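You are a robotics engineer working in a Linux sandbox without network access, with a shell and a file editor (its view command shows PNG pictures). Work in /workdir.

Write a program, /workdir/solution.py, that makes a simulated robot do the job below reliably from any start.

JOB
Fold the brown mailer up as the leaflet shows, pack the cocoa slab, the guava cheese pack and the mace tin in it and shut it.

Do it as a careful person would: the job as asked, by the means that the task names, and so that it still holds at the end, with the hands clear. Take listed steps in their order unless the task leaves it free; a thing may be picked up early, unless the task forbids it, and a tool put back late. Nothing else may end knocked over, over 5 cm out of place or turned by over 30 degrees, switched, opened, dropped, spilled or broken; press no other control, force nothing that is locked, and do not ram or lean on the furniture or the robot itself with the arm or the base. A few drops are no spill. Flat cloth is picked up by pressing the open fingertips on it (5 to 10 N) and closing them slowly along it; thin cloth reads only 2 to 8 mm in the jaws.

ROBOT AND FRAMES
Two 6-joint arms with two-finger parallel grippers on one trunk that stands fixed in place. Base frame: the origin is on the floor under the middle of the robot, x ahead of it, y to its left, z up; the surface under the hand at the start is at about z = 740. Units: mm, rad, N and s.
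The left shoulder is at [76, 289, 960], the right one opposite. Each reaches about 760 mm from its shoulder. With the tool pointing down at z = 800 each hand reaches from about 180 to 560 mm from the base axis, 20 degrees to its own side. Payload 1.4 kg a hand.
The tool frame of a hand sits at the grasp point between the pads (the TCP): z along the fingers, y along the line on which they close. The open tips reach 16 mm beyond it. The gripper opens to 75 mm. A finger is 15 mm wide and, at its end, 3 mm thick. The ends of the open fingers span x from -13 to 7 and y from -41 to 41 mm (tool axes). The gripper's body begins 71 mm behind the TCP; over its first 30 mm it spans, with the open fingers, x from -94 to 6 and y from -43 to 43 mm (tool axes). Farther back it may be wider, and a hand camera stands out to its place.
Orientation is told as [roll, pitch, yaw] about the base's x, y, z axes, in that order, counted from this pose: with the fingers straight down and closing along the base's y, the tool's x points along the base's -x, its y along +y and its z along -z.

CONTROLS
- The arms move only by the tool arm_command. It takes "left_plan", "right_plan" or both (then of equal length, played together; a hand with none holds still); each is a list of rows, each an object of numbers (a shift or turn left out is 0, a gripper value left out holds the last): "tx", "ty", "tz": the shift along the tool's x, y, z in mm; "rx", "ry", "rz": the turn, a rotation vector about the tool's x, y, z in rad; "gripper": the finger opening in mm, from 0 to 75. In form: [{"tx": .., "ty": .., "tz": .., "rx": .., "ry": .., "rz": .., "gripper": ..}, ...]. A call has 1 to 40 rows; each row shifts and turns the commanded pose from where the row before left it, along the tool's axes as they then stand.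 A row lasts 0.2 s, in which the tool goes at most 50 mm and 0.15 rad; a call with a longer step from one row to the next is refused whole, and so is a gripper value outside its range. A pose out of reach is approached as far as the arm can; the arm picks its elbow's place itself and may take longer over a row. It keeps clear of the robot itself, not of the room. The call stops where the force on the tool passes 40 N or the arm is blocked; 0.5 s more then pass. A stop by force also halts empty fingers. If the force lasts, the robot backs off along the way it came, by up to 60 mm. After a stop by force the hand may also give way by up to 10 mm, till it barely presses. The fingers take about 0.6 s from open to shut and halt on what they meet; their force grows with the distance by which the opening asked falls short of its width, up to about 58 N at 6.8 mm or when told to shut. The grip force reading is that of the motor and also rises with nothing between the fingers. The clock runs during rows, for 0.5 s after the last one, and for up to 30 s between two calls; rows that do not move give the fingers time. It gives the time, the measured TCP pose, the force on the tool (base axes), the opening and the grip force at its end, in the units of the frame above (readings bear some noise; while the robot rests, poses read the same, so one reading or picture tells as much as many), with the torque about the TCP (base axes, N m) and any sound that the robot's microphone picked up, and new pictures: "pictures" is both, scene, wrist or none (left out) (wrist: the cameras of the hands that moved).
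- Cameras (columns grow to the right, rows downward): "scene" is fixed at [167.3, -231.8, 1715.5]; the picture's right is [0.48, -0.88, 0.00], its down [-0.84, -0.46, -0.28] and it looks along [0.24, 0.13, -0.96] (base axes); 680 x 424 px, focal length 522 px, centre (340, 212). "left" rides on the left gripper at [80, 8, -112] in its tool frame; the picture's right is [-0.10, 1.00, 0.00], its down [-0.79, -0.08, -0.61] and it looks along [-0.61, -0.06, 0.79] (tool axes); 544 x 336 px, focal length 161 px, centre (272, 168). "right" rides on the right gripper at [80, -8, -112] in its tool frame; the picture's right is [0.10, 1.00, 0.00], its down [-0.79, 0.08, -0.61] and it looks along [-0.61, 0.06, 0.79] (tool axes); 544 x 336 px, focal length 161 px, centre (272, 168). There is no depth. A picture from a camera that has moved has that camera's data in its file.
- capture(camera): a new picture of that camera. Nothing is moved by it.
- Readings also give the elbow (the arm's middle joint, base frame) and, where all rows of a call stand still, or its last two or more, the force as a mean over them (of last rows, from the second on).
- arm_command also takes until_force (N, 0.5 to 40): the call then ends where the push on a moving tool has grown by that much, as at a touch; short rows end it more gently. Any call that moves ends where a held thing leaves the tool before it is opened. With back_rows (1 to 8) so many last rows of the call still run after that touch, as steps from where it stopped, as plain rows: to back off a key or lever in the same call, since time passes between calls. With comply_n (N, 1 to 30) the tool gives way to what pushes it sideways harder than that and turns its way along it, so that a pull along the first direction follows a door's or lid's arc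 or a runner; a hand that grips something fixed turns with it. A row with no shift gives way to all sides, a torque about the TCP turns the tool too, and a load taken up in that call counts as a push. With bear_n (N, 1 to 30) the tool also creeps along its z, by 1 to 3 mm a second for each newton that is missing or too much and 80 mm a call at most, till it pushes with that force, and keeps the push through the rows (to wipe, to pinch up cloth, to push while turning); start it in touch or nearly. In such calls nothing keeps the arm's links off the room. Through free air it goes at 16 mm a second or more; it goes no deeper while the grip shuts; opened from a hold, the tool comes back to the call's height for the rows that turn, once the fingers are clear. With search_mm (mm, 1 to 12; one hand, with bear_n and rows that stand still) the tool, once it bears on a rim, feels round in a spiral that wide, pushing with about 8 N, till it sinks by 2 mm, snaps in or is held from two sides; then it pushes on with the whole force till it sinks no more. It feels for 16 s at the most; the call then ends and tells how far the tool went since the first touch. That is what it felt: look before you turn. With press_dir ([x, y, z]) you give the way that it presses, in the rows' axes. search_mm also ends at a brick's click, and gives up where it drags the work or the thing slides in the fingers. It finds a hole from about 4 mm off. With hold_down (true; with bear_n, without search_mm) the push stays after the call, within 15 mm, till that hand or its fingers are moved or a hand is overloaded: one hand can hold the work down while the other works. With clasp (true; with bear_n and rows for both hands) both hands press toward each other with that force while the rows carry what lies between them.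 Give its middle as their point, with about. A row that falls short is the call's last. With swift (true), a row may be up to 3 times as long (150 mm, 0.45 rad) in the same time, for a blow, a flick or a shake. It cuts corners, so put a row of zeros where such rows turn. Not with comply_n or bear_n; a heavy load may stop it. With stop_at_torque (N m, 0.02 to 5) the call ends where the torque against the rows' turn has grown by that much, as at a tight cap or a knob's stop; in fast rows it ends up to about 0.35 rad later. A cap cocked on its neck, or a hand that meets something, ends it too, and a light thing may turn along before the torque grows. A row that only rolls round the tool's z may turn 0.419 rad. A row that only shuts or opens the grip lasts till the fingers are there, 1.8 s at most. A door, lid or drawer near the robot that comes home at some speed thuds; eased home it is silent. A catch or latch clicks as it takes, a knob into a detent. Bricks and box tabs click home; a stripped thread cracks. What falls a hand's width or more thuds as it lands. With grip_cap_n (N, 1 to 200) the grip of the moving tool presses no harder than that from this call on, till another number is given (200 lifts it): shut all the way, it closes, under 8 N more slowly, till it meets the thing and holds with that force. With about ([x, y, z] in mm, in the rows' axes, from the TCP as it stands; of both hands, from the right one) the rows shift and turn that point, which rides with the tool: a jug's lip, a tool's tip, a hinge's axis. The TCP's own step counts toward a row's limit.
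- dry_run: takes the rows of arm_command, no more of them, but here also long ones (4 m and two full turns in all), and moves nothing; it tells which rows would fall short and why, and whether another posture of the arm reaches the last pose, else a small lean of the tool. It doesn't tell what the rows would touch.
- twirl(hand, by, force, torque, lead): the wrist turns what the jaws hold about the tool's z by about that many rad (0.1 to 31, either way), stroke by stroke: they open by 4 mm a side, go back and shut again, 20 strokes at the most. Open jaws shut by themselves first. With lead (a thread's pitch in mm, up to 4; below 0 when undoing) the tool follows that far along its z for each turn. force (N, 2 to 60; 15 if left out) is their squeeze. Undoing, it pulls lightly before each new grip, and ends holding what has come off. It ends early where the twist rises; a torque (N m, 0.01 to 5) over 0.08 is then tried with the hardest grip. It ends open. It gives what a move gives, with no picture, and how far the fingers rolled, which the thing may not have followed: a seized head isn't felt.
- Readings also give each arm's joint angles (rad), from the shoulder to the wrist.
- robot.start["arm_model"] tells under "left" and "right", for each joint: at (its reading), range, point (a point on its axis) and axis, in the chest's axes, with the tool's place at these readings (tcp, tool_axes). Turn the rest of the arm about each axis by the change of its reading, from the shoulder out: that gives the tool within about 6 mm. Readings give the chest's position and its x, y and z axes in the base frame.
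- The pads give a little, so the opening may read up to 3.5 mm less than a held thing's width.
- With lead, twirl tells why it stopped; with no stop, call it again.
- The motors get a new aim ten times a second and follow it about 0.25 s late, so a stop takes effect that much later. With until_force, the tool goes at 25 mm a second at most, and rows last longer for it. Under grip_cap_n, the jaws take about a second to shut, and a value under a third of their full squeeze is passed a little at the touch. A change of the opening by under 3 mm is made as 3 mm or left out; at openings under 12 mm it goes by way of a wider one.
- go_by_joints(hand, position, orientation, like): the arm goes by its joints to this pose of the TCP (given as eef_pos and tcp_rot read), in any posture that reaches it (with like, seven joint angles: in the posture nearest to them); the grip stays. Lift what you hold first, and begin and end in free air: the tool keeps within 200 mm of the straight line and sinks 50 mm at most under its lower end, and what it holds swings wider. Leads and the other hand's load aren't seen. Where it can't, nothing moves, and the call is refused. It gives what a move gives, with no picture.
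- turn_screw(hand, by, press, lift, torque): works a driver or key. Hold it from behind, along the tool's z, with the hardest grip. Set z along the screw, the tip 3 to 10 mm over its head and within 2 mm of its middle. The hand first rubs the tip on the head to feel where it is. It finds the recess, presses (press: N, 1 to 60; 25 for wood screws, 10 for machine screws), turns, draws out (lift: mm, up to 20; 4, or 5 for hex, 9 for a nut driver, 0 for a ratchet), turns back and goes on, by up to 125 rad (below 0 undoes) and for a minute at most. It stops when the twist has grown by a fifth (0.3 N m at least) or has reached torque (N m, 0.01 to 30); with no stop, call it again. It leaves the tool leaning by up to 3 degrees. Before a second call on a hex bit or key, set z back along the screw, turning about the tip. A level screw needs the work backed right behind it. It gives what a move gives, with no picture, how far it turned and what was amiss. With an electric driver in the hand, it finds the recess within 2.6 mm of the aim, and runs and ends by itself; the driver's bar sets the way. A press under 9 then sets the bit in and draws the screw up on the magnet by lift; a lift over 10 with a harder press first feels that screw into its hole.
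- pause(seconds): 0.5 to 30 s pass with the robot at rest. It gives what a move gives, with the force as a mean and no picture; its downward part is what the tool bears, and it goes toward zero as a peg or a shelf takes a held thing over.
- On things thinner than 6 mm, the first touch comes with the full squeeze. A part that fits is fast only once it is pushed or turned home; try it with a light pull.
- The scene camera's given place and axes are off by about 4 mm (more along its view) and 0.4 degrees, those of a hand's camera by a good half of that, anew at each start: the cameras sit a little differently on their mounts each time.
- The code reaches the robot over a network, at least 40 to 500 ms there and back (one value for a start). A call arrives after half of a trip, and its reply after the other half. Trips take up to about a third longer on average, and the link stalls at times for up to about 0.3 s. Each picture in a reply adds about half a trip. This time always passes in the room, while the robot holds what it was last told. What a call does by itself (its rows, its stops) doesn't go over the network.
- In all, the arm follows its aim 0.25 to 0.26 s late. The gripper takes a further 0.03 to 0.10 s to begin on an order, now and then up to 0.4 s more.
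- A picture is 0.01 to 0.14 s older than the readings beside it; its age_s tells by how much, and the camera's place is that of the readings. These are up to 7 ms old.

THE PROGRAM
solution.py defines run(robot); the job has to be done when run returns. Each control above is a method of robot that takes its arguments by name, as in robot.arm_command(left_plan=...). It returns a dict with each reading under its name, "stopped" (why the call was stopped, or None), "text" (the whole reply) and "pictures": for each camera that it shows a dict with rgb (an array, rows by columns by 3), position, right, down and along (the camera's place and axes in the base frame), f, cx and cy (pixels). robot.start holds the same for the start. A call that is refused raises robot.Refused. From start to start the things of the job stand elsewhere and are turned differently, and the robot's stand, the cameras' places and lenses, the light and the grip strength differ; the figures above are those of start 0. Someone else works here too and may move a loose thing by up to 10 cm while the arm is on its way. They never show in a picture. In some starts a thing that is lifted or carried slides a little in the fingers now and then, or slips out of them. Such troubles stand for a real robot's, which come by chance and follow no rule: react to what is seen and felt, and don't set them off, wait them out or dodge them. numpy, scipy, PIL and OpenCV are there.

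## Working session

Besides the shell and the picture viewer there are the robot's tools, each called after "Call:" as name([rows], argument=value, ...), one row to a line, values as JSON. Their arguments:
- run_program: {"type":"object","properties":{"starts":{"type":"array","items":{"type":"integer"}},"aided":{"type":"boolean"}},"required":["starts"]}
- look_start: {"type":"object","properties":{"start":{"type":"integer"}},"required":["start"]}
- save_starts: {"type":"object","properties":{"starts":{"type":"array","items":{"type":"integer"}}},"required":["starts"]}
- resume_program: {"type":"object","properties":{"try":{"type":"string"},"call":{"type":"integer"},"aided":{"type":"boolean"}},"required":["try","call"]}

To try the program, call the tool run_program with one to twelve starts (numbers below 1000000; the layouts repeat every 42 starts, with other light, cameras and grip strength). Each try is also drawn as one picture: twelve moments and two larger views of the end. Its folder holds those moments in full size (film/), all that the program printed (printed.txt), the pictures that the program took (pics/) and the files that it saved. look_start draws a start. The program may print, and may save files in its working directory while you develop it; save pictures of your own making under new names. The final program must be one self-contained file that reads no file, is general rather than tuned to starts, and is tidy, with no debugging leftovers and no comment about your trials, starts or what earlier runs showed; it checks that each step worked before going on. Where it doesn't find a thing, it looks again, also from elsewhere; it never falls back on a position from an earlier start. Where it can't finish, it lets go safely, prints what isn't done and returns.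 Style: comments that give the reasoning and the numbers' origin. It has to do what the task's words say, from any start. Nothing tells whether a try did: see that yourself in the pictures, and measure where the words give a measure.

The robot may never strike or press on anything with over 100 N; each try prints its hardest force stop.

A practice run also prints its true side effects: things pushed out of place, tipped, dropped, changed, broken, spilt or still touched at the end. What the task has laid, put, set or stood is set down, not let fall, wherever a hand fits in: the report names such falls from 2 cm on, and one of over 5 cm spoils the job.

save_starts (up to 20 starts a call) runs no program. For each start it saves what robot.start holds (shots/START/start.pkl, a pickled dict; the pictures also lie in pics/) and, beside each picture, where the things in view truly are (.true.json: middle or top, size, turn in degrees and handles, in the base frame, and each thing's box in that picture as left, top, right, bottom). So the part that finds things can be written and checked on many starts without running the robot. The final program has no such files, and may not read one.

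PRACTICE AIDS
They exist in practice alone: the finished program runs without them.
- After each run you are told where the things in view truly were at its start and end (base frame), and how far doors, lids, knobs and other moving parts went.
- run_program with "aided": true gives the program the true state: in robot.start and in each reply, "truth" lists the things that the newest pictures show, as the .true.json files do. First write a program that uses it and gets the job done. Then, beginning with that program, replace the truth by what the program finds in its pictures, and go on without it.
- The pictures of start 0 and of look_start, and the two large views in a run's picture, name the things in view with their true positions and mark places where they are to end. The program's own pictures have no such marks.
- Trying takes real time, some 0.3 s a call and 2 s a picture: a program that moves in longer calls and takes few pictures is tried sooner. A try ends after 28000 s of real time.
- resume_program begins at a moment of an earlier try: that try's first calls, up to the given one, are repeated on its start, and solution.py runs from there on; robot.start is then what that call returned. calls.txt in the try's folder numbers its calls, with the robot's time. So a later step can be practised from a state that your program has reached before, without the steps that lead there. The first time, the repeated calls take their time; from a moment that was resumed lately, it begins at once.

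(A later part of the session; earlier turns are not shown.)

```bash
cd /workdir && wc -l *.py && cat solution.py
```

```text
# NOTES (survive compaction)
Leaflet: 1 blank; 2 front+back wall up; 3 ears in; 4 outer walls up; 5 inner walls rolled over (tabs in slots); 6 wings+tuck flap folded; 7 shut (flap inside front wall).
Mailer frame (u,v), truth yaw = angle of u; v toward lid. base u+-83.3, v+-51.5, t~3, table z=740. Same size in all 42 layouts; any yaw; centre x 238..496, y -290..107.
 front wall hinge v=-51.5 (65 high, u+-79.8, thumb notch); back wall v=51.5..116.5; ears hinge u=+-79.8; outer wall hinge +-83.3, top 148.3, inner 155..~218; lid 116.5..216; wings hinge +-72; tuck flap hinge 216.
 items 16 thick: cocoa 85x45 (dark red), guava 70x42 (pink) on left; mace 62x44 (yellow) on right.
Scene cam blocked by plant: fully in layout 12; partly 6,8,16,25. Glare in 11,39,21,33,41. shots/N has start pics for N=0..41. tmp/mont.py OUT COLS SCALE files = montage
   54 arm.py
  110 ex.py
  132 fold.py
   46 geo.py
   90 lib.py
   43 opt.py
    5 solution.py
  121 vis.py
  601 total
import sys; sys.path.insert(0,'/workdir')
from fold import *
def run(robot):
    e=Ex(robot,34); e.at['left']=(*e.at['left'][:2],e.B@A(0,0,-30),e.at['left'][3]); flatten(e,68); unhold(e,'left',FAR,70); e.go(left=FLOOR.but(d=(-40,0,70)),pictures='wrist'); align(e,'left'); hold(e,'left',FLOOR,24,30); roll(e,1)
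    e.go(right=[down_at(28,g,0) for g in(15,25,35,35,35)],v=30,pictures='wrist'); e.st('open','right')
```

```bash
cd /workdir && cat lib.py arm.py ex.py
```

```text
import numpy as np, pickle, os
from scipy.spatial.transform import Rotation as Rot
R0=np.diag([-1.,1,-1]); D=np.pi/180
def rv(v): return Rot.from_rotvec(np.asarray(v,float)).as_matrix()
def lg(R): return Rot.from_matrix(R).as_rotvec()
def Rz(a): return rv([0,0,a])
def Rx(a): return rv([a,0,0])
def Ry(a): return rv([0,a,0])
def rpy(r): return Rot.from_euler('xyz',r).as_matrix()@R0
def torpy(R): return Rot.from_matrix(R@R0).as_euler('xyz')
def A(*a): return np.array(a,float)
class Kin:
    def __init__(s,m,chest=(0,0,960)):
        k=[0,1,3,4,5,6]
        s.at=np.array(m['at'])[k]; s.rng=np.array(m['range'])[k]; s.pt=np.array(m['point'])[k]+chest
        s.ax=np.array(m['axis'])[k]; s.ax/=np.linalg.norm(s.ax,axis=1)[:,None]
        s.p=np.array(m['tcp'])+chest; U,_,V=np.linalg.svd(np.array(m['tool_axes']).T); s.R=U@V
        s.K=[np.array([[0,-a[2],a[1]],[a[2],0,-a[0]],[-a[1],a[0],0]]) for a in s.ax]
    def fk(s,q,full=False):
        R=np.eye(3); t=np.zeros(3); P=[];X=[]
        for i in range(6):
            P.append(R@s.pt[i]+t); X.append(R@s.ax[i])
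            a=q[i]-s.at[i]; Q=np.eye(3)+np.sin(a)*s.K[i]+(1-np.cos(a))*s.K[i]@s.K[i]
            t=t+R@(s.pt[i]-Q@s.pt[i]); R=R@Q
        p=R@s.p+t
        return (p,R@s.R,np.array(P),np.array(X)) if full else (p,R@s.R)
    def jac(s,q):
        p,R,P,X=s.fk(q,True); return np.vstack([np.cross(X,p-P).T,X.T])
    def ik(s,p,R,q=None,n=40):
        q=np.array(s.at if q is None else q)
        for _ in range(n):
            p0,Rr,P,X=s.fk(q,True); e=np.r_[p-p0,200*lg(R@Rr.T)]
            if np.linalg.norm(e)<.05: break
            J=np.vstack([np.cross(X,p0-P).T,200*X.T])
            dq=np.linalg.solve(J.T@J+20*np.eye(6),J.T@e); dq*=min(1,.4/np.abs(dq).max())
            q=np.clip(q+dq,s.rng[:,0],s.rng[:,1])
        return q,np.linalg.norm(e)
class Bot:
    def __init__(s,robot,cmd=None):
        s.rb=robot; s.r=robot.start; s.log=[]; s.n=0; s.pics={}
        s.cmd=cmd or {h:s.pose(h) for h in('left','right')}
        s.f=open('log.txt','w'); s.keep(s.r,'start')
    def say(s,*a): print(*a,file=s.f); s.f.flush()
    def pose(s,h): return np.array(s.r[h+'_eef_pos']),rpy(s.r[h+'_tcp_rot'])
    def keep(s,r,tag):
        if 'left_eef_pos' in r: s.r=r
        s.pics.update(r.get('pictures') or {})
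        if 'truth' in r: s.truth={t['name'].replace('brown mailer ',''):t for t in r['truth']}; s.ever={**getattr(s,'ever',{}),**s.truth}
        d=dict(r); d['tag']=tag; d['cmd']={h:(v[0].copy(),v[1].copy()) for h,v in s.cmd.items()}; d['state']=s.r if 'left_eef_pos' not in r else None
        if d['state']: d['state']={k:v for k,v in d['state'].items() if k!='pictures'}
        with open('log.pkl','ab') as f: pickle.dump(d,f)
        s.n+=1
    def move(s,left=None,right=None,v=120,w=.6,tag='',**kw):
        """left/right: lists of (p,R[,grip]) waypoints of equal length"""
        W={h:x for h,x in(('left',left),('right',right)) if x is not None}
        W={h:(x if isinstance(x,list) else [x]) for h,x in W.items()}
        cur=dict(s.cmd); rows={h:[] for h in W}; poses={h:[] for h in W}
        for k in range(len(next(iter(W.values())))):
            n=1
            for h in W:
                p,R=W[h][k][:2]
                n=max(n,int(np.ceil(np.linalg.norm(p-cur[h][0])/(v*.2)-1e-6)),int(np.ceil(np.linalg.norm(lg(cur[h][1].T@R))/(w*.2)-1e-6)))
            for h in W:
                p,R=W[h][k][:2]; p0,Ra=cur[h]; r=lg(Ra.T@R)/n; d=(p-p0)/n
                for i in range(n):
                    t=Ra.T@d; row=dict(zip(('tx','ty','tz','rx','ry','rz'),map(float,np.r_[t,r])))
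                    if len(W[h][k])>2 and W[h][k][2] is not None and i==0: row['gripper']=float(W[h][k][2])
                    Ra=Ra@rv(r); rows[h].append(row); poses[h].append((p0+d*(i+1),Ra))
                cur[h]=(np.array(p,float),R)
        N=len(next(iter(rows.values()))); pics=kw.pop('pictures',None)
        for i in range(0,N,40):
            k=dict(kw)
            if pics and i+40>=N: k['pictures']=pics
            r=s.rb.arm_command(**{h+'_plan':rows[h][i:i+40] for h in W},**k)
            for h in W: s.cmd[h]=poses[h][min(i+40,N)-1]
            s.keep(r,tag)
            s.say(f"#{s.n-1} t={r['time_s']} {tag}",*[f"{h[0]}: p={r[h+'_eef_pos']} e={np.round(s.cmd[h][0]-r[h+'_eef_pos'],1).tolist()} F={r[h+'_force']} g={r[h+'_finger_gap']}" for h in W],r['stopped'] or '',{k:v for k,v in r.items() if 'sound' in k or 'short' in k} or '')
            for h in W:
                if r['stopped'] or any(k.startswith(h+' hand') for k in r): s.cmd[h]=s.pose(h); print('RESYNC',tag,h,r['stopped'],[(k,v) for k,v in r.items() if k.startswith(h+' hand')])
            if r['stopped']: s.cmd={h:s.pose(h) for h in s.cmd}; break
        return r
    def cap(s,c,tag=''):
        r=s.rb.capture(camera=c); s.keep(r,tag); return r['pictures'][c]
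    def angles(s): return ' '.join(f"{''.join(w[0] for w in n.split()) if ' ' in n else n}={t['now']:.0f}" for n,t in sorted(s.truth.items()) if 'now' in t)
def load(d):
    L=[]
    with open(d+'/log.pkl','rb') as f:
        while True:
            try: L.append(pickle.load(f))
            except EOFError: return L
from vis import *
from scipy.optimize import least_squares
KP=A(80,80,80,12,12,12)
PRIOR=np.r_[.02,.015,.02,.05,.04,.04, 12,5,5, 2,2,2.5, .005,.005,.005, .003,.003]
class Arm:
    def __init__(s,h,start):
        s.h=h; s.s=1 if h=='left' else -1; s.K=Kin(start['arm_model'][h]); s.x=np.zeros(17)
        c=Cam.of(start['pictures'][h]); s.cam0=c; s.mR=rpy(start[h+'_tcp_rot']).T@c.R; s.mp=A(80,8*s.s,-112)
        s.q=s.K.at.copy(); s.trim=np.zeros(3)
    def read(s,r): return np.array(r[s.h+'_eef_pos']),rpy(r[s.h+'_tcp_rot']),np.array(r[s.h+'_joint angles'])[[0,1,3,4,5,6]]
    def dq(s,q,x=None):
        x=s.x if x is None else x
        p,R,P,X=s.K.fk(q,True); c=p+R@A(-44,0,-110); d=x[:6].copy()
        for i in(3,4): d[i]+=(.007+x[12+i])*X[i]@np.cross((c-P[i])/1000,A(0,0,-10))
        return d
    def true(s,rd,x=None):
        x=s.x if x is None else x; p,R,q=rd
        p0,Ra=s.K.fk(q); p1,Rb=s.K.fk(q+s.dq(q,x)); dR=Rb@Ra.T
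        return p1+dR@(p-p0)+x[6:9]+s.trim,dR@R
    def cam(s,rd,x=None):
        x=s.x if x is None else x; p,R=s.true(rd,x)
        return s.cam0.moved(p+R@(s.mp+x[9:12]),R@s.mR@rv(x[12:15]))
    def tool_of(s,cam):
        R=cam.R@(s.mR@rv(s.x[12:15])).T; return cam.p-R@(s.mp+s.x[9:12]),R
    def solve(s,p,R,F=None,off=(0,0,16),q0=None):
        """command that puts the true tool at (p,R), pushing with F at tool point off"""
        if F is not None: F=np.asarray(F,float); p=p+.55*(F-R[:,2]*(F@R[:,2]))
        q,e=s.K.ik(p-s.x[6:9]-s.trim,R,s.q if q0 is None else q0)
        qc=q-s.dq(q)
        if F is not None:
            F=np.asarray(F,float); qc=qc+s.K.jac(q).T@np.r_[F,np.cross(R@A(*off),F)]/1000/KP
        m=min((qc-s.K.rng[:,0]).min(),(s.K.rng[:,1]-qc).min(),qc[2]-.12)
        return s.K.fk(qc),q,e,m
    def tips(s,rgb,gap):
        c=s.cam0.moved(s.mp,s.mR); out=[]
        for y in([-1,1] if gap>20 else [0]):
            P=A(6,y*(gap/2+1.7),16); a=apex(rgb,c.px(P))
            if a is not None: out.append((P,a))
        return out
    def calibrate(s,views,tips):
        """views: (reading, measured camera, information matrix)"""
        Ws=[]
        for rd,c,H in views:
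            t=c.R@s.mR.T@(A(0,0,-20)-s.mp); G=np.eye(6); G[:3,3:]=-.01*np.cross(np.eye(3),t)
            C=G@np.linalg.inv(H/10)@G.T+np.diag(A(.8,.8,.7,.35,.35,.3)**2); Ws.append(np.linalg.inv(np.linalg.cholesky(C)))
        t0=s.mR.T@(A(0,0,-20)-s.mp)
        def res(x):
            r=[x/PRIOR]
            for (rd,c,H),W in zip(views,Ws):
                m=s.cam(rd,x); r.append(W@np.r_[c.p+c.R@t0-m.p-m.R@t0,100*lg(c.R@m.R.T)])
            c=s.cam0.moved(s.mp+x[9:12],s.mR@rv(x[12:15]))
            for P,a in tips: r.append((c.px(P)-a)/(.15*np.sqrt(len(tips))))
            return np.concatenate(r)
        f=least_squares(res,s.x,loss='soft_l1',f_scale=2,x_scale=PRIOR,max_nfev=15); s.x=f.x; return f
from arm import *
np.set_printoptions(precision=1,suppress=True,linewidth=200)
def unit(v): v=np.asarray(v,float); return v/np.linalg.norm(v)
def ori(z,x):
    z=unit(z); x=unit(np.asarray(x,float)-z*(z@np.asarray(x,float))); return np.c_[x,np.cross(z,x),z]
HAND=np.array([(x,y,z) for x in(-94,6) for y in(-43,43) for z in(-101,-71)]+[(0,-43,16),(0,43,16),(97,-15,-112),(97,15,-112)],float)
class W:
    """tool point `off` at p (mailer frame), tool axes R, pushing with F"""
    def __init__(s,p,R,off=(0,0,16),F=(0,0,0),g=None): s.p,s.R,s.off,s.F,s.g=A(*p),R,A(*off),A(*F),g
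    def but(s,**k):
        d=dict(p=s.p,R=s.R,off=s.off,F=s.F,g=s.g); dp=k.pop('d',None); d.update(k)
        if dp is not None: d['p']=A(*d['p'])+dp
        return W(**d)
class Ex:
    def __init__(s,robot,cal=None):
        st=robot.start; s.rb=robot
        cmd=None; ever={}; st0=st
        if st.get('time_s',0)>0:
            import glob
            st0=load('/workdir/runs/020_start34')[0]
            for d in sorted(glob.glob('/workdir/runs/*_start34'))[::-1]:
                if not os.path.exists(d+'/log.pkl'): continue
                ever={}
                for r in load(d):
                    ever.update({t['name'].replace('brown mailer ',''):t for t in r.get('truth',[])})
                    if r['tag']!='start' and abs(r.get('time_s',-1)-st['time_s'])<.3 and all(np.abs(A(*r.get(h+'_eef_pos',(0,0,0)))-st[h+'_eef_pos']).max()<1 for h in('left','right')):
                        cmd=r['cmd']; break
                if cmd: break
            assert cmd
        s.b=Bot(robot,cmd); s.b.ever={**ever,**getattr(s.b,'ever',{})}; s.arm={h:Arm(h,st0) for h in('left','right')}
        X=pickle.load(open(f'/workdir/tmp/calib{cal}.pkl','rb'))
        for h in X: s.arm[h].x=X[h]; s.arm[h].trim=A(0,0,-3)
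        s.at={}
        for h,a in s.arm.items(): rd=a.read(st); a.q=rd[2]; s.at[h]=(*a.true(rd),np.zeros(3),A(0,0,16))
        s.relocate()
    def save(s): pickle.dump(dict(cmd=s.b.cmd,arm=s.arm,at=s.at,B=s.B,c=s.c,ever=s.b.ever),open(f'state{s.b.n}.pkl','wb'))
    def relocate(s):
        x,y,a=true_pose(s.b.ever); s.B=Rz(a); s.c=A(x,y,TABLE)
    def go(s,left=None,right=None,v=100,w=.7,**kw):
        Ws={h:(x if isinstance(x,list) else [x]) for h,x in(('left',left),('right',right)) if x is not None}
        out={h:[] for h in Ws}
        for k in range(max(map(len,Ws.values()))):
            seg={}; n=1
            for h in Ws:
                t=Ws[h][min(k,len(Ws[h])-1)]; p0,Ra,F0,_=s.at[h]; p0=p0+Ra@t.off
                p1,Rb,F1=s.c+s.B@t.p,s.B@t.R,s.B@t.F; r=lg(Ra.T@Rb); seg[h]=(p0,p1,Ra,r,F0,F1,t)
                n=max(n,np.ceil(np.linalg.norm(p1-p0)/(v*.2)),np.ceil(np.linalg.norm(r)/(w*.19)),np.ceil(np.linalg.norm(F1-F0)/3))
                s.at[h]=(p1-Rb@t.off,Rb,F1,t.off)
            for h,(p0,p1,Ra,r,F0,F1,t) in seg.items():
                a=s.arm[h]
                for f in np.arange(1,n+1)/n:
                    R=Ra@rv(r*f); c,q,e,m=a.solve(p0+(p1-p0)*f-R@t.off,R,F0+(F1-F0)*f,t.off); a.q=q
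                    if e>2 or m<-.02: raise RuntimeError(f'UNREACH {h} {t.p} {e:.1f} {q.round(2)} {m:.2f}')
                    HP=HAND@c[1].T+c[0]
                    if ((HP[:,0]<178)&(HP[:,2]<880)).any(): print('BODY',h,t.p,HP[:,0].min().round())
                    out[h].append((*c,t.g))
        r=s.b.move(**out,v=245,w=.74,**kw)
        for h in s.arm:
            if r['stopped'] or any(k.startswith(h+' hand') for k in r): a=s.arm[h]; rd=a.read(r); a.q=rd[2]; s.at[h]=(*a.true(rd),np.zeros(3),s.at[h][3])
        return r
    def tip(s,h,off=None):
        a=s.arm[h]; p,R=a.true(a.read(s.b.r)); return s.B.T@(p+R@(s.at[h][3] if off is None else A(*off))-s.c)
    def force(s,h):
        a=s.arm[h]; rd=a.read(s.b.r); qc,_=a.K.ik(*s.b.cmd[h],rd[2]); q,_=a.K.ik(rd[0],rd[1],rd[2]); J=a.K.jac(q); J=J[:3]+np.cross(J[3:].T,rd[1]@s.at[h][3]).T
        w=1/A(.4,.6,.5,.12,.12,.1); return s.B.T@np.linalg.lstsq(J.T/1000*w[:,None],(qc-q)*KP*w,rcond=None)[0]
    def st(s,tag,*hs):
        an=true_angles(s.b.truth); m=s.b.ever['brown mailer']
        print(tag,' '.join(f'{k}={v:.0f}' for k,v in an.items() if abs(v)>=.5),'|',[int(v) for v in m['centre']],int(m['yaw']),m['tilt'] or '',*[f"{h[0]}{s.tip(h)}F{s.force(h)}" for h in hs],*[v for k,v in s.b.r.items() if 'sound' in k or 'heard' in k or 'micro' in k],*[l for l in s.b.r['text'].split('\n') if 'click' in l])

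UP=A(0,0,1)
def pad(out,t,cam,g):
    """tool axes and pad point of the outer finger; the tip points inward by t degrees"""
    R=ori(-A(*out)*np.sin(t*D)-UP*np.cos(t*D),cam); return R,(0,g/2*np.sign(R[:,1]@A(*out)),16)
def arc(out,a): return A(*out)*np.cos(a*D)+UP*np.sin(a*D), -A(*out)*np.sin(a*D)+UP*np.cos(a*D)

def drag(e,x,y,yaw,F=2.5):
    L=W((-110,0,3),ori((.3,0,-1),(-1,-.5,0)),g=0); R=W((110,0,3),ori((-.3,0,-1),(1,-.5,0)),g=0)
    e.go(L.but(d=(0,0,50)),R.but(d=(0,0,50)),v=200)
    e.go([L.but(d=(0,0,6)),L.but(F=(0,0,-F))],[R.but(d=(0,0,6)),R.but(F=(0,0,-F))],v=60)
    e.B=Rz(yaw*D); e.c=A(x,y,TABLE)
    dl=np.zeros(3); dr=np.zeros(3)
    for k in range(3):
        e.go(L.but(F=(0,0,-F),d=dl),R.but(F=(0,0,-F),d=dr),v=50,w=.3)
        dl+=(L.p-e.tip('left'))*A(1,1,0); dr+=(R.p-e.tip('right'))*A(1,1,0)
    e.go([L,L.but(d=(0,0,70))],[R,R.but(d=(0,0,70))],pictures='both'); e.st('dragged'); e.relocate()

class Rocker:
    def __init__(s,e,h,out,cam,lean=0): s.e,s.h,s.out,s.cam,s.lean=e,h,A(*out),cam,lean
    def w(s,t,gap,F=0,g=None,dz=0):
        R,o=pad(s.out,t,s.cam,gap); return W(s.P+UP*dz,R@Ry(-s.lean*D),A(*o)*A(1,-1,1)+A(6*(s.lean>0),0,0),(0,0,-F),g)
    def go(s,x,**k): return s.e.go(**{s.h:x},**k)
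    def show(s,t): b=s.e.b; s.e.st(t,s.h); print('   ',b.r[s.h+'_force'],b.r[s.h+'_finger_gap'],b.r[s.h+'_gripper_force'])
    def land(s,P,F=18,t=3,high=30,g=75):
        s.P=A(*P); s.go([s.w(t,g,0,g,high)],v=200,grip_cap_n=200); s.go([s.w(t,g,0,g,10)]); align(s.e,s.h); s.go([s.w(t,g,0,g,6),s.w(t,g,1),s.w(t,g,1),s.w(t,g,F)],v=60)

def hold(e,h,w,F,high=60):
    e.go(**{h:w.but(d=(0,0,high))},v=200); e.go(**{h:[w.but(d=(0,0,6)),w.but(F=(0,0,-1)),w.but(F=(0,0,-1)),w.but(F=(0,0,-F))]},v=60)

def see(e,h,tag=''):
    """true tool pose in the mailer frame from the flat outline"""
    pic=e.b.cap(h); a=e.arm[h]; c,info=fit_cam(pic['rgb'],a.cam(a.read(e.b.r)),e.B,e.c,rads=(8,6,4,3,2),ang=true_angles(e.b.ever)); p,R=a.tool_of(c)
    p,R=e.B.T@(p-e.c),e.B.T@R; g=e.b.r[h+'_finger_gap']; an=true_angles(e.b.truth)
    pm,Rm=a.true(a.read(e.b.r))
    print(tag,p+R@A(0,g/2,16),p+R@A(0,-g/2,16),'g',g,e.b.r[h+'_gripper_force'],'err',p-e.B.T@(pm-e.c),lg(R@(e.B.T@Rm).T)/D,len(info['r']),{k:v for k,v in an.items() if abs(v)>.4})
    return p,R

def align(e,h):
    """shift the hand's model so that it agrees with what its camera sees of the blank"""
    pic=e.b.cap(h); a=e.arm[h]; rd=a.read(e.b.r); c,info=fit_cam(pic['rgb'],a.cam(rd),e.B,e.c,rads=(8,6,4,3,2),ang=true_angles(e.b.ever)); p,R=a.tool_of(c); pm,Rm=a.true(rd)
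    d=(p+R@A(0,0,16))-(pm+Rm@A(0,0,16)); a.trim=a.trim+d*A(1,1,0); print('    align',d,lg(R@Rm.T)/D,len(info['r']))
```

```bash
cd /workdir && cat fold.py
```

```text
from ex import *
HN={1:'right',-1:'left'}
def ang(e,n): return true_angles(e.b.ever).get(n,0)
def gap(e,h): return e.b.r[h+'_finger_gap']
def park(e,*ss,**k):
    e.go(**{HN[s]:W((200*s,-10,140),ori((-.3*s,0,-1),(s,-.5,0)),g=None) for s in ss},v=200,**k)
def rock(e,h,P,out,cam,tilt,g0=75,F=15,cap=12,gmin=54,high=25,t0=2.5,lean=0):
    k=Rocker(e,h,out,cam,lean); k.land(P,high=high,F=F,g=g0,t=t0)
    k.go([k.w(t0,g0-2,F,0)]*4,grip_cap_n=cap); o=[gap(e,h)]; t=t0
    for t1 in(-10,-22,tilt):
        if gap(e,h)<gmin: break
        t=t1; k.go([k.w(t,gap(e,h),F)],w=.5); o.append(gap(e,h))
    e.st(f'rock {o}')
    if gap(e,h)>=gmin: e.b.keep(e.rb.pause(seconds=2),'')
    g=gap(e,h); k.go([k.w(t*.5,g,F),k.w(t*.45,g,3,75),k.w(t*.45,g,0,75),k.w(t*.4,g,0,dz=10),k.w(t*.2,75,0,dz=high+15)],w=.6,pictures='wrist'); e.relocate()
    e.st('  rest')
def inner(e):
    for s in(1,-1):
        park(e,-s)
        for i in range(4):
            rock(e,HN[s],(150*s,-25,2.8),(s,0,0),(0,-1,0),-48)
            if ang(e,'inner'+'RL'[s<0])>10: break
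HOLD=W((-138,0,2.8),ori((.7,0,-1),(0,-1,0)),g=0)
def front(e):
    park(e,1); e.go(left=[HOLD.but(d=(0,0,60))]*4,grip_cap_n=200,v=200); hold(e,'left',HOLD,22)
    for i in range(6):
        th=ang(e,'front'); d=np.clip(69-66*np.cos(th*D),3,32)
        rock(e,'right',(35,-51.5+d,2.8),(0,-1,0),(1,0,0),-32,gmin=54 if th<9 else 25,F=15,high=25 if th<9 else 15)
        if ang(e,'front')>45: break
def wait(e,t): e.b.keep(e.rb.pause(seconds=t),'')
def front_push(e,top=152):
    out=A(0,-1,0); H=A(24,-51.5,1.4)
    def at(a,r=None,F=0,g=75):
        d,n=arc(out,a); R,o=pad(out,np.interp(a,[0,45],[16,22]),(1,0,0),75)
        return W(H+d*(r or np.interp(a,[4,22,45,90,150],[62,57,52,52,54])),R@Ry(-22*D),A(*o)+A(6,0,0),n*F,g)
    e.go(right=[at(3,76).but(d=(0,0,40))],v=150,grip_cap_n=200); e.go(right=[at(3,76),at(4)],v=50)
    def sweep(a0,a1,F0=0,F1=0):
        n=int(abs(a1-a0)/10)+2; e.go(right=[at(a,F=F) for a,F in zip(np.linspace(a0,a1,n),np.linspace(F0,F1,n))],v=60,pictures='wrist')
    sweep(4,45,0,3); e.st('45','right'); sweep(45,100,3,4.5); e.st('100','right'); sweep(100,135,4.5,6); e.st('135','right','left'); sweep(135,top,6,14); e.st('top','right','left')
    wait(e,25); e.st('held'); sweep(top,80,3,0); e.go(right=at(75).but(d=(0,-5,50)),pictures='wrist'); e.st('front done'); e.relocate()
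def wing_rock(e):
    for i in range(3):
        rock(e,'right',(75,175,2.8),(1,0,0),(0,-1,0),-38,g0=70,F=15,cap=12,gmin=46,high=60 if i==0 else 25,lean=28)
        if ang(e,'wingR')>10: break
def back_rock(e):
    for i in range(4):
        rock(e,'right',(94,54,2.8),(0,1,0),(1,0,0),-35,g0=64,F=14,cap=10,high=70 if i==0 else 25)
        if ang(e,'back')>5: break

HF=W((-25,28,2.8),ori((.7,0,-1),(0,-1,0)),g=0)
HB=W((-25,-20,2.8),ori((.3,0,-1),(-1,0,0)),(6,0,16),g=0)
def unhold(e,h,w,high=60):
    p,R,F,off=e.at[h]; e.go(**{h:[w,w.but(d=(0,0,high))]},v=120)
def side(el,s=1,yaw=0): return ori((-s*np.cos(el*D),np.sin(yaw*D),-np.sin(el*D)),(0,-1,0))
def back_at(th,F=0):
    d,n=arc((0,1,0),th); r=np.interp(th,[30,50,95,120],[112,84,80,57]); u=np.interp(th,[30,45,90,120],[80,62,60,45])
    return W(A(u,51.5,1.4)+d*r-n*np.interp(th,[30,90,150],[4,1.5,3]),side(np.interp(th,[30,80,115],[17,17,45])),(6,0,16),n*F,0)
def sweep(e,h,at,a0,a1,F0=0,F1=0,**k):
    n=int(abs(a1-a0)/10)+2; e.go(**{h:[at(a,F) for a,F in zip(np.linspace(a0,a1,n),np.linspace(F0,F1,n))]},v=60,**k)
FAR=W((-137,0,2.8),ori((.7,0,-1),(0,-1,0)),g=0)
def back_fold(e,top=150):
    w=W((145,165,3.5),side(35),(6,0,16),g=0)
    e.go(right=[w.but(p=(170,90,110)),w.but(d=(0,0,30))],v=150,grip_cap_n=200); align(e,'right'); e.go(right=[w,w.but(p=(95,165,3.5))],v=50,pictures='wrist'); e.st('under','right')
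    sweep(e,'right',back_at,30,50,.5,1.5,pictures='wrist'); e.st('50','right'); sweep(e,'right',back_at,50,95,1.5,2.6,pictures='wrist'); e.st('95','right','left')
    wait(e,12); sweep(e,'right',back_at,95,48,2,0); unhold(e,'left',HB,80); e.b.cap('left'); e.st('rest'); e.relocate(); hold(e,'left',FAR,32,80)
    sweep(e,'right',back_at,50,100,0,2.6,pictures='wrist'); e.st('100','right'); sweep(e,'right',back_at,100,135,2.6,5,pictures='wrist'); e.st('135','right');  sweep(e,'right',back_at,135,top,5,13,pictures='both'); e.st('top','right','left')
    wait(e,20); e.st('held'); sweep(e,'right',back_at,top,85,4,0); e.go(right=[back_at(80),back_at(80).but(d=(100,0,20))],pictures='both'); e.st('back done'); e.relocate()
def mirror(w,s):
    if s>0: return w
    M=np.diag([-1.,1,1]); Y=np.diag([1.,-1,1]); return W(M@w.p,M@w.R@Y,Y@w.off,M@w.F,w.g)
def inward(el,yaw=0): return ori((-np.cos(el*D),np.sin(yaw*D),-np.sin(el*D)),(1,0,0))
def aim(el,yaw,roll):
    el,yaw,roll=el*D,yaw*D,roll*D; return ori((-np.cos(el)*np.cos(yaw),np.cos(el)*np.sin(yaw),-np.sin(el)),(0,0,-1))@Rz(roll)
EARS={1:A((-20,40,0,80),(40,45,10,80),(70,40,20,80),(100,35,30,80),(125,32,45,80),(150,30,50,80)),
 -1:A((-20,50,30,110),(10,50,40,90),(40,45,40,80),(70,40,50,60),(100,35,50,40),(125,35,40,30),(150,40,20,20))}
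def ear_at(t,ph,F=0,a=39,z=13):
    """t=-1 front, +1 back"""
    d=A(np.cos(ph*D),-t*np.sin(ph*D),0); n=A(-np.sin(ph*D),-t*np.cos(ph*D),0); p=A(79.8,53*t,z)+d*a-n*6
    return W(p,aim(*[np.interp(ph,EARS[t][:,0],EARS[t][:,k]) for k in(1,2,3)]),(0,0,16),n*F,0)
def ear(e,s,t,top=150):
    h=HN[s]; G=lambda x,**k: e.go(**{h:[mirror(w,s) for w in x]},**k); a0=-30 if t>0 else -45
    at=lambda a,F=0:mirror(ear_at(t,a,F),s)
    w=ear_at(t,a0); G([w.but(d=(50,0,45))],v=150,pictures='wrist'); align(e,h); G([w.but(d=(20,0,12)),w],v=80)
    for a,b,F0,F1 in((a0,15,0,1),(15,50,1,1.8),(50,95,1.8,2.5),(95,top,2.5,3.5)):
        sweep(e,h,at,a,b,F0,F1,pictures='wrist'); e.st(f'ear{t} {b}',h)
    wait(e,15); sweep(e,h,at,top,70,2,0); G([ear_at(t,70).but(d=(60,0,45))],v=120,pictures='both'); e.st('rest')
def fork(u,z,t,lean,g,F=(0,0,0),finger=1,v=-4,gc=None):
    """closing in the u-z plane; (u,z) = tip of the upper/inner finger (finger=1), of the outer one (-1) or the middle (0)"""
    R=ori((-np.sin(t*D),0,-np.cos(t*D)),(0,-1,0)); sg=np.sign(R[:,1]@A(-np.cos(t*D),0,np.sin(t*D)))
    return W((u,v,z),R@Ry(-lean*D),(6,sg*finger*g/2,16),F,g if gc is None else gc)
GAP=19; LEAN=42
def vec(a): return A(np.cos(a*D),0,np.sin(a*D))
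def lift_at(a,F=0):
    r=np.interp(a,[2,20,50,94],[104,106,84,78]); p=A(83.3,0,1.4)+r*vec(a)
    return fork(p[0],p[2],np.interp(a,[2,30,94],[52,55,45]),np.interp(a,[5,50],[0,LEAN]),np.interp(a,[32,68],[0,32]),vec(a+np.interp(a,[20,94],[110,128]))*F)
def turn_at(b,F=0):
    """inner tip on a circle about the top hinge, b degrees from the outward horizontal"""
    p=A(83.3,0,66.4)+np.interp(b,[113,220],[14,19])*vec(b)
    return fork(p[0],p[2],np.interp(b,[170,220],[45,0]),LEAN,np.interp(b,[160,220],[32,GAP]),vec(b+np.interp(b,[113,220],[112,85]))*F)
def down_at(z,g,F=0,gc=None,t=0): return fork(85.5+(66-z)*np.tan(-t*D),z,t,LEAN,g,(0,0,-F),finger=-1,gc=gc)
FLOOR=mirror(W((55,4,2.8),aim(46,-10,-33),g=0),-1)
def roll(e,s):
    h=HN[s]; M=lambda w:mirror(w,s); bias=np.zeros(3); G=lambda x,**k: e.go(**{h:[M(w.but(d=bias)) for w in x]},**k); c='RL'[s<0]
    def S(t):
        a=true_angles(e.b.ever); print(t,[a[k+c] for k in('outer','top','inner','fear','bear','wing')],a['back'],gap(e,h),e.b.r[h+'_gripper_force'],e.tip(h),e.force(h),[l for l in e.b.r['text'].split('\n') if 'click' in l or 'sound' in l],e.b.r['stopped'] or '')
    def fix(w,d): bias[:]+=d*(d@(w.p-e.tip(h)*A(s,1,1)))
    w=lift_at(2); G([w.but(d=(55,0,50))],v=150,pictures='wrist',grip_cap_n=200); align(e,h); G([w.but(d=(50,0,3)),w],v=60)
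    for a,b,F0,F1 in((2,68,0,1.5),(68,94,1.5,2)):
        n=14; G([lift_at(x,F) for x,F in zip(np.linspace(a,b,n),np.linspace(F0,F1,n))],v=60,pictures='wrist'); S(f'lift {b}'); fix(lift_at(b),vec(b+30))
    G([turn_at(113,2.5)],pictures='wrist'); S('set'); fix(turn_at(113),vec(135))
    for a,b,F in((113,135,6),(135,160,7),(160,180,7),(180,200,6),(200,220,5)):
        G([turn_at(x,F) for x in np.linspace(a,b,4)],v=40,pictures='wrist'); S(f'turn {b}'); bias*=.5
    bias*=0
    G([down_at(42,GAP,3)]*2,v=30,pictures='wrist'); S('down42')
    G([down_at(28,GAP,2,t=-4)]*2,v=30,pictures='wrist'); S('down28')
    G([down_at(28,g,1,0,t=-4) for g in(17,14,11,10,10,10,10,10,10)],v=30,pictures='wrist',grip_cap_n=20); S('squeezed')
def tap(e):
    out=A(0,-1,0); R=pad(out,22,(1,0,0),75)[0]@Ry(-22*D)
    def at(a,F=0): d,n=arc(out,a); return W(A(50,-51.5,1.4)+d*52-n*4,R,(6,0,16),n*F,0)
    e.go(right=[at(60).but(d=(30,0,50)),at(60)],v=120); sweep(e,'right',at,60,96,0,2,pictures='wrist'); e.st('tapF','right'); wait(e,2)
    e.go(right=[at(75),at(75).but(d=(60,0,50))],pictures='wrist'); e.st('rest')
    w=back_at(55); e.go(right=[W((180,40,100),side(30),g=0),w.but(d=(100,0,10)),w],v=120); sweep(e,'right',back_at,55,97,0,1.5,pictures='wrist'); e.st('tapB','right'); wait(e,2)
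    e.go(right=[back_at(75),back_at(75).but(d=(110,0,10))],pictures='wrist'); e.st('rest')
def lid_pinch(th,wing,a=8,r=58,g=60,el=25):
    d,n=arc((0,1,0),th); o=A(np.cos(wing*D),0,0)+n*np.sin(wing*D)
    return W(A(72,51.5,1.4)+(65+r)*d+o*a,ori(-o*np.cos(el*D)-d*np.sin(el*D),-d),(0,0,16),g=g)
def flatten(e,th):
    w=lid_pinch(th,10); e.go(right=[w.but(d=(90,-10,30)),w],v=100,grip_cap_n=200)
    e.go(right=[lid_pinch(th,10,g=0)]*6,grip_cap_n=15,pictures='wrist'); e.st('pinched','right')
    e.go(right=[lid_pinch(88,10,g=0),lid_pinch(90,-35,g=0)],v=40,pictures='wrist'); e.st('twisted','right'); wait(e,5)
    e.go(right=[lid_pinch(95,-5,g=0)]*2,v=40,pictures='wrist'); e.st('upright','right')
    w=lid_pinch(91,-5,g=40); e.go(right=[lid_pinch(93,-5,g=40)]*3+[w,w.but(d=(90,5,30))],v=100,pictures='both'); e.st('rest')
```

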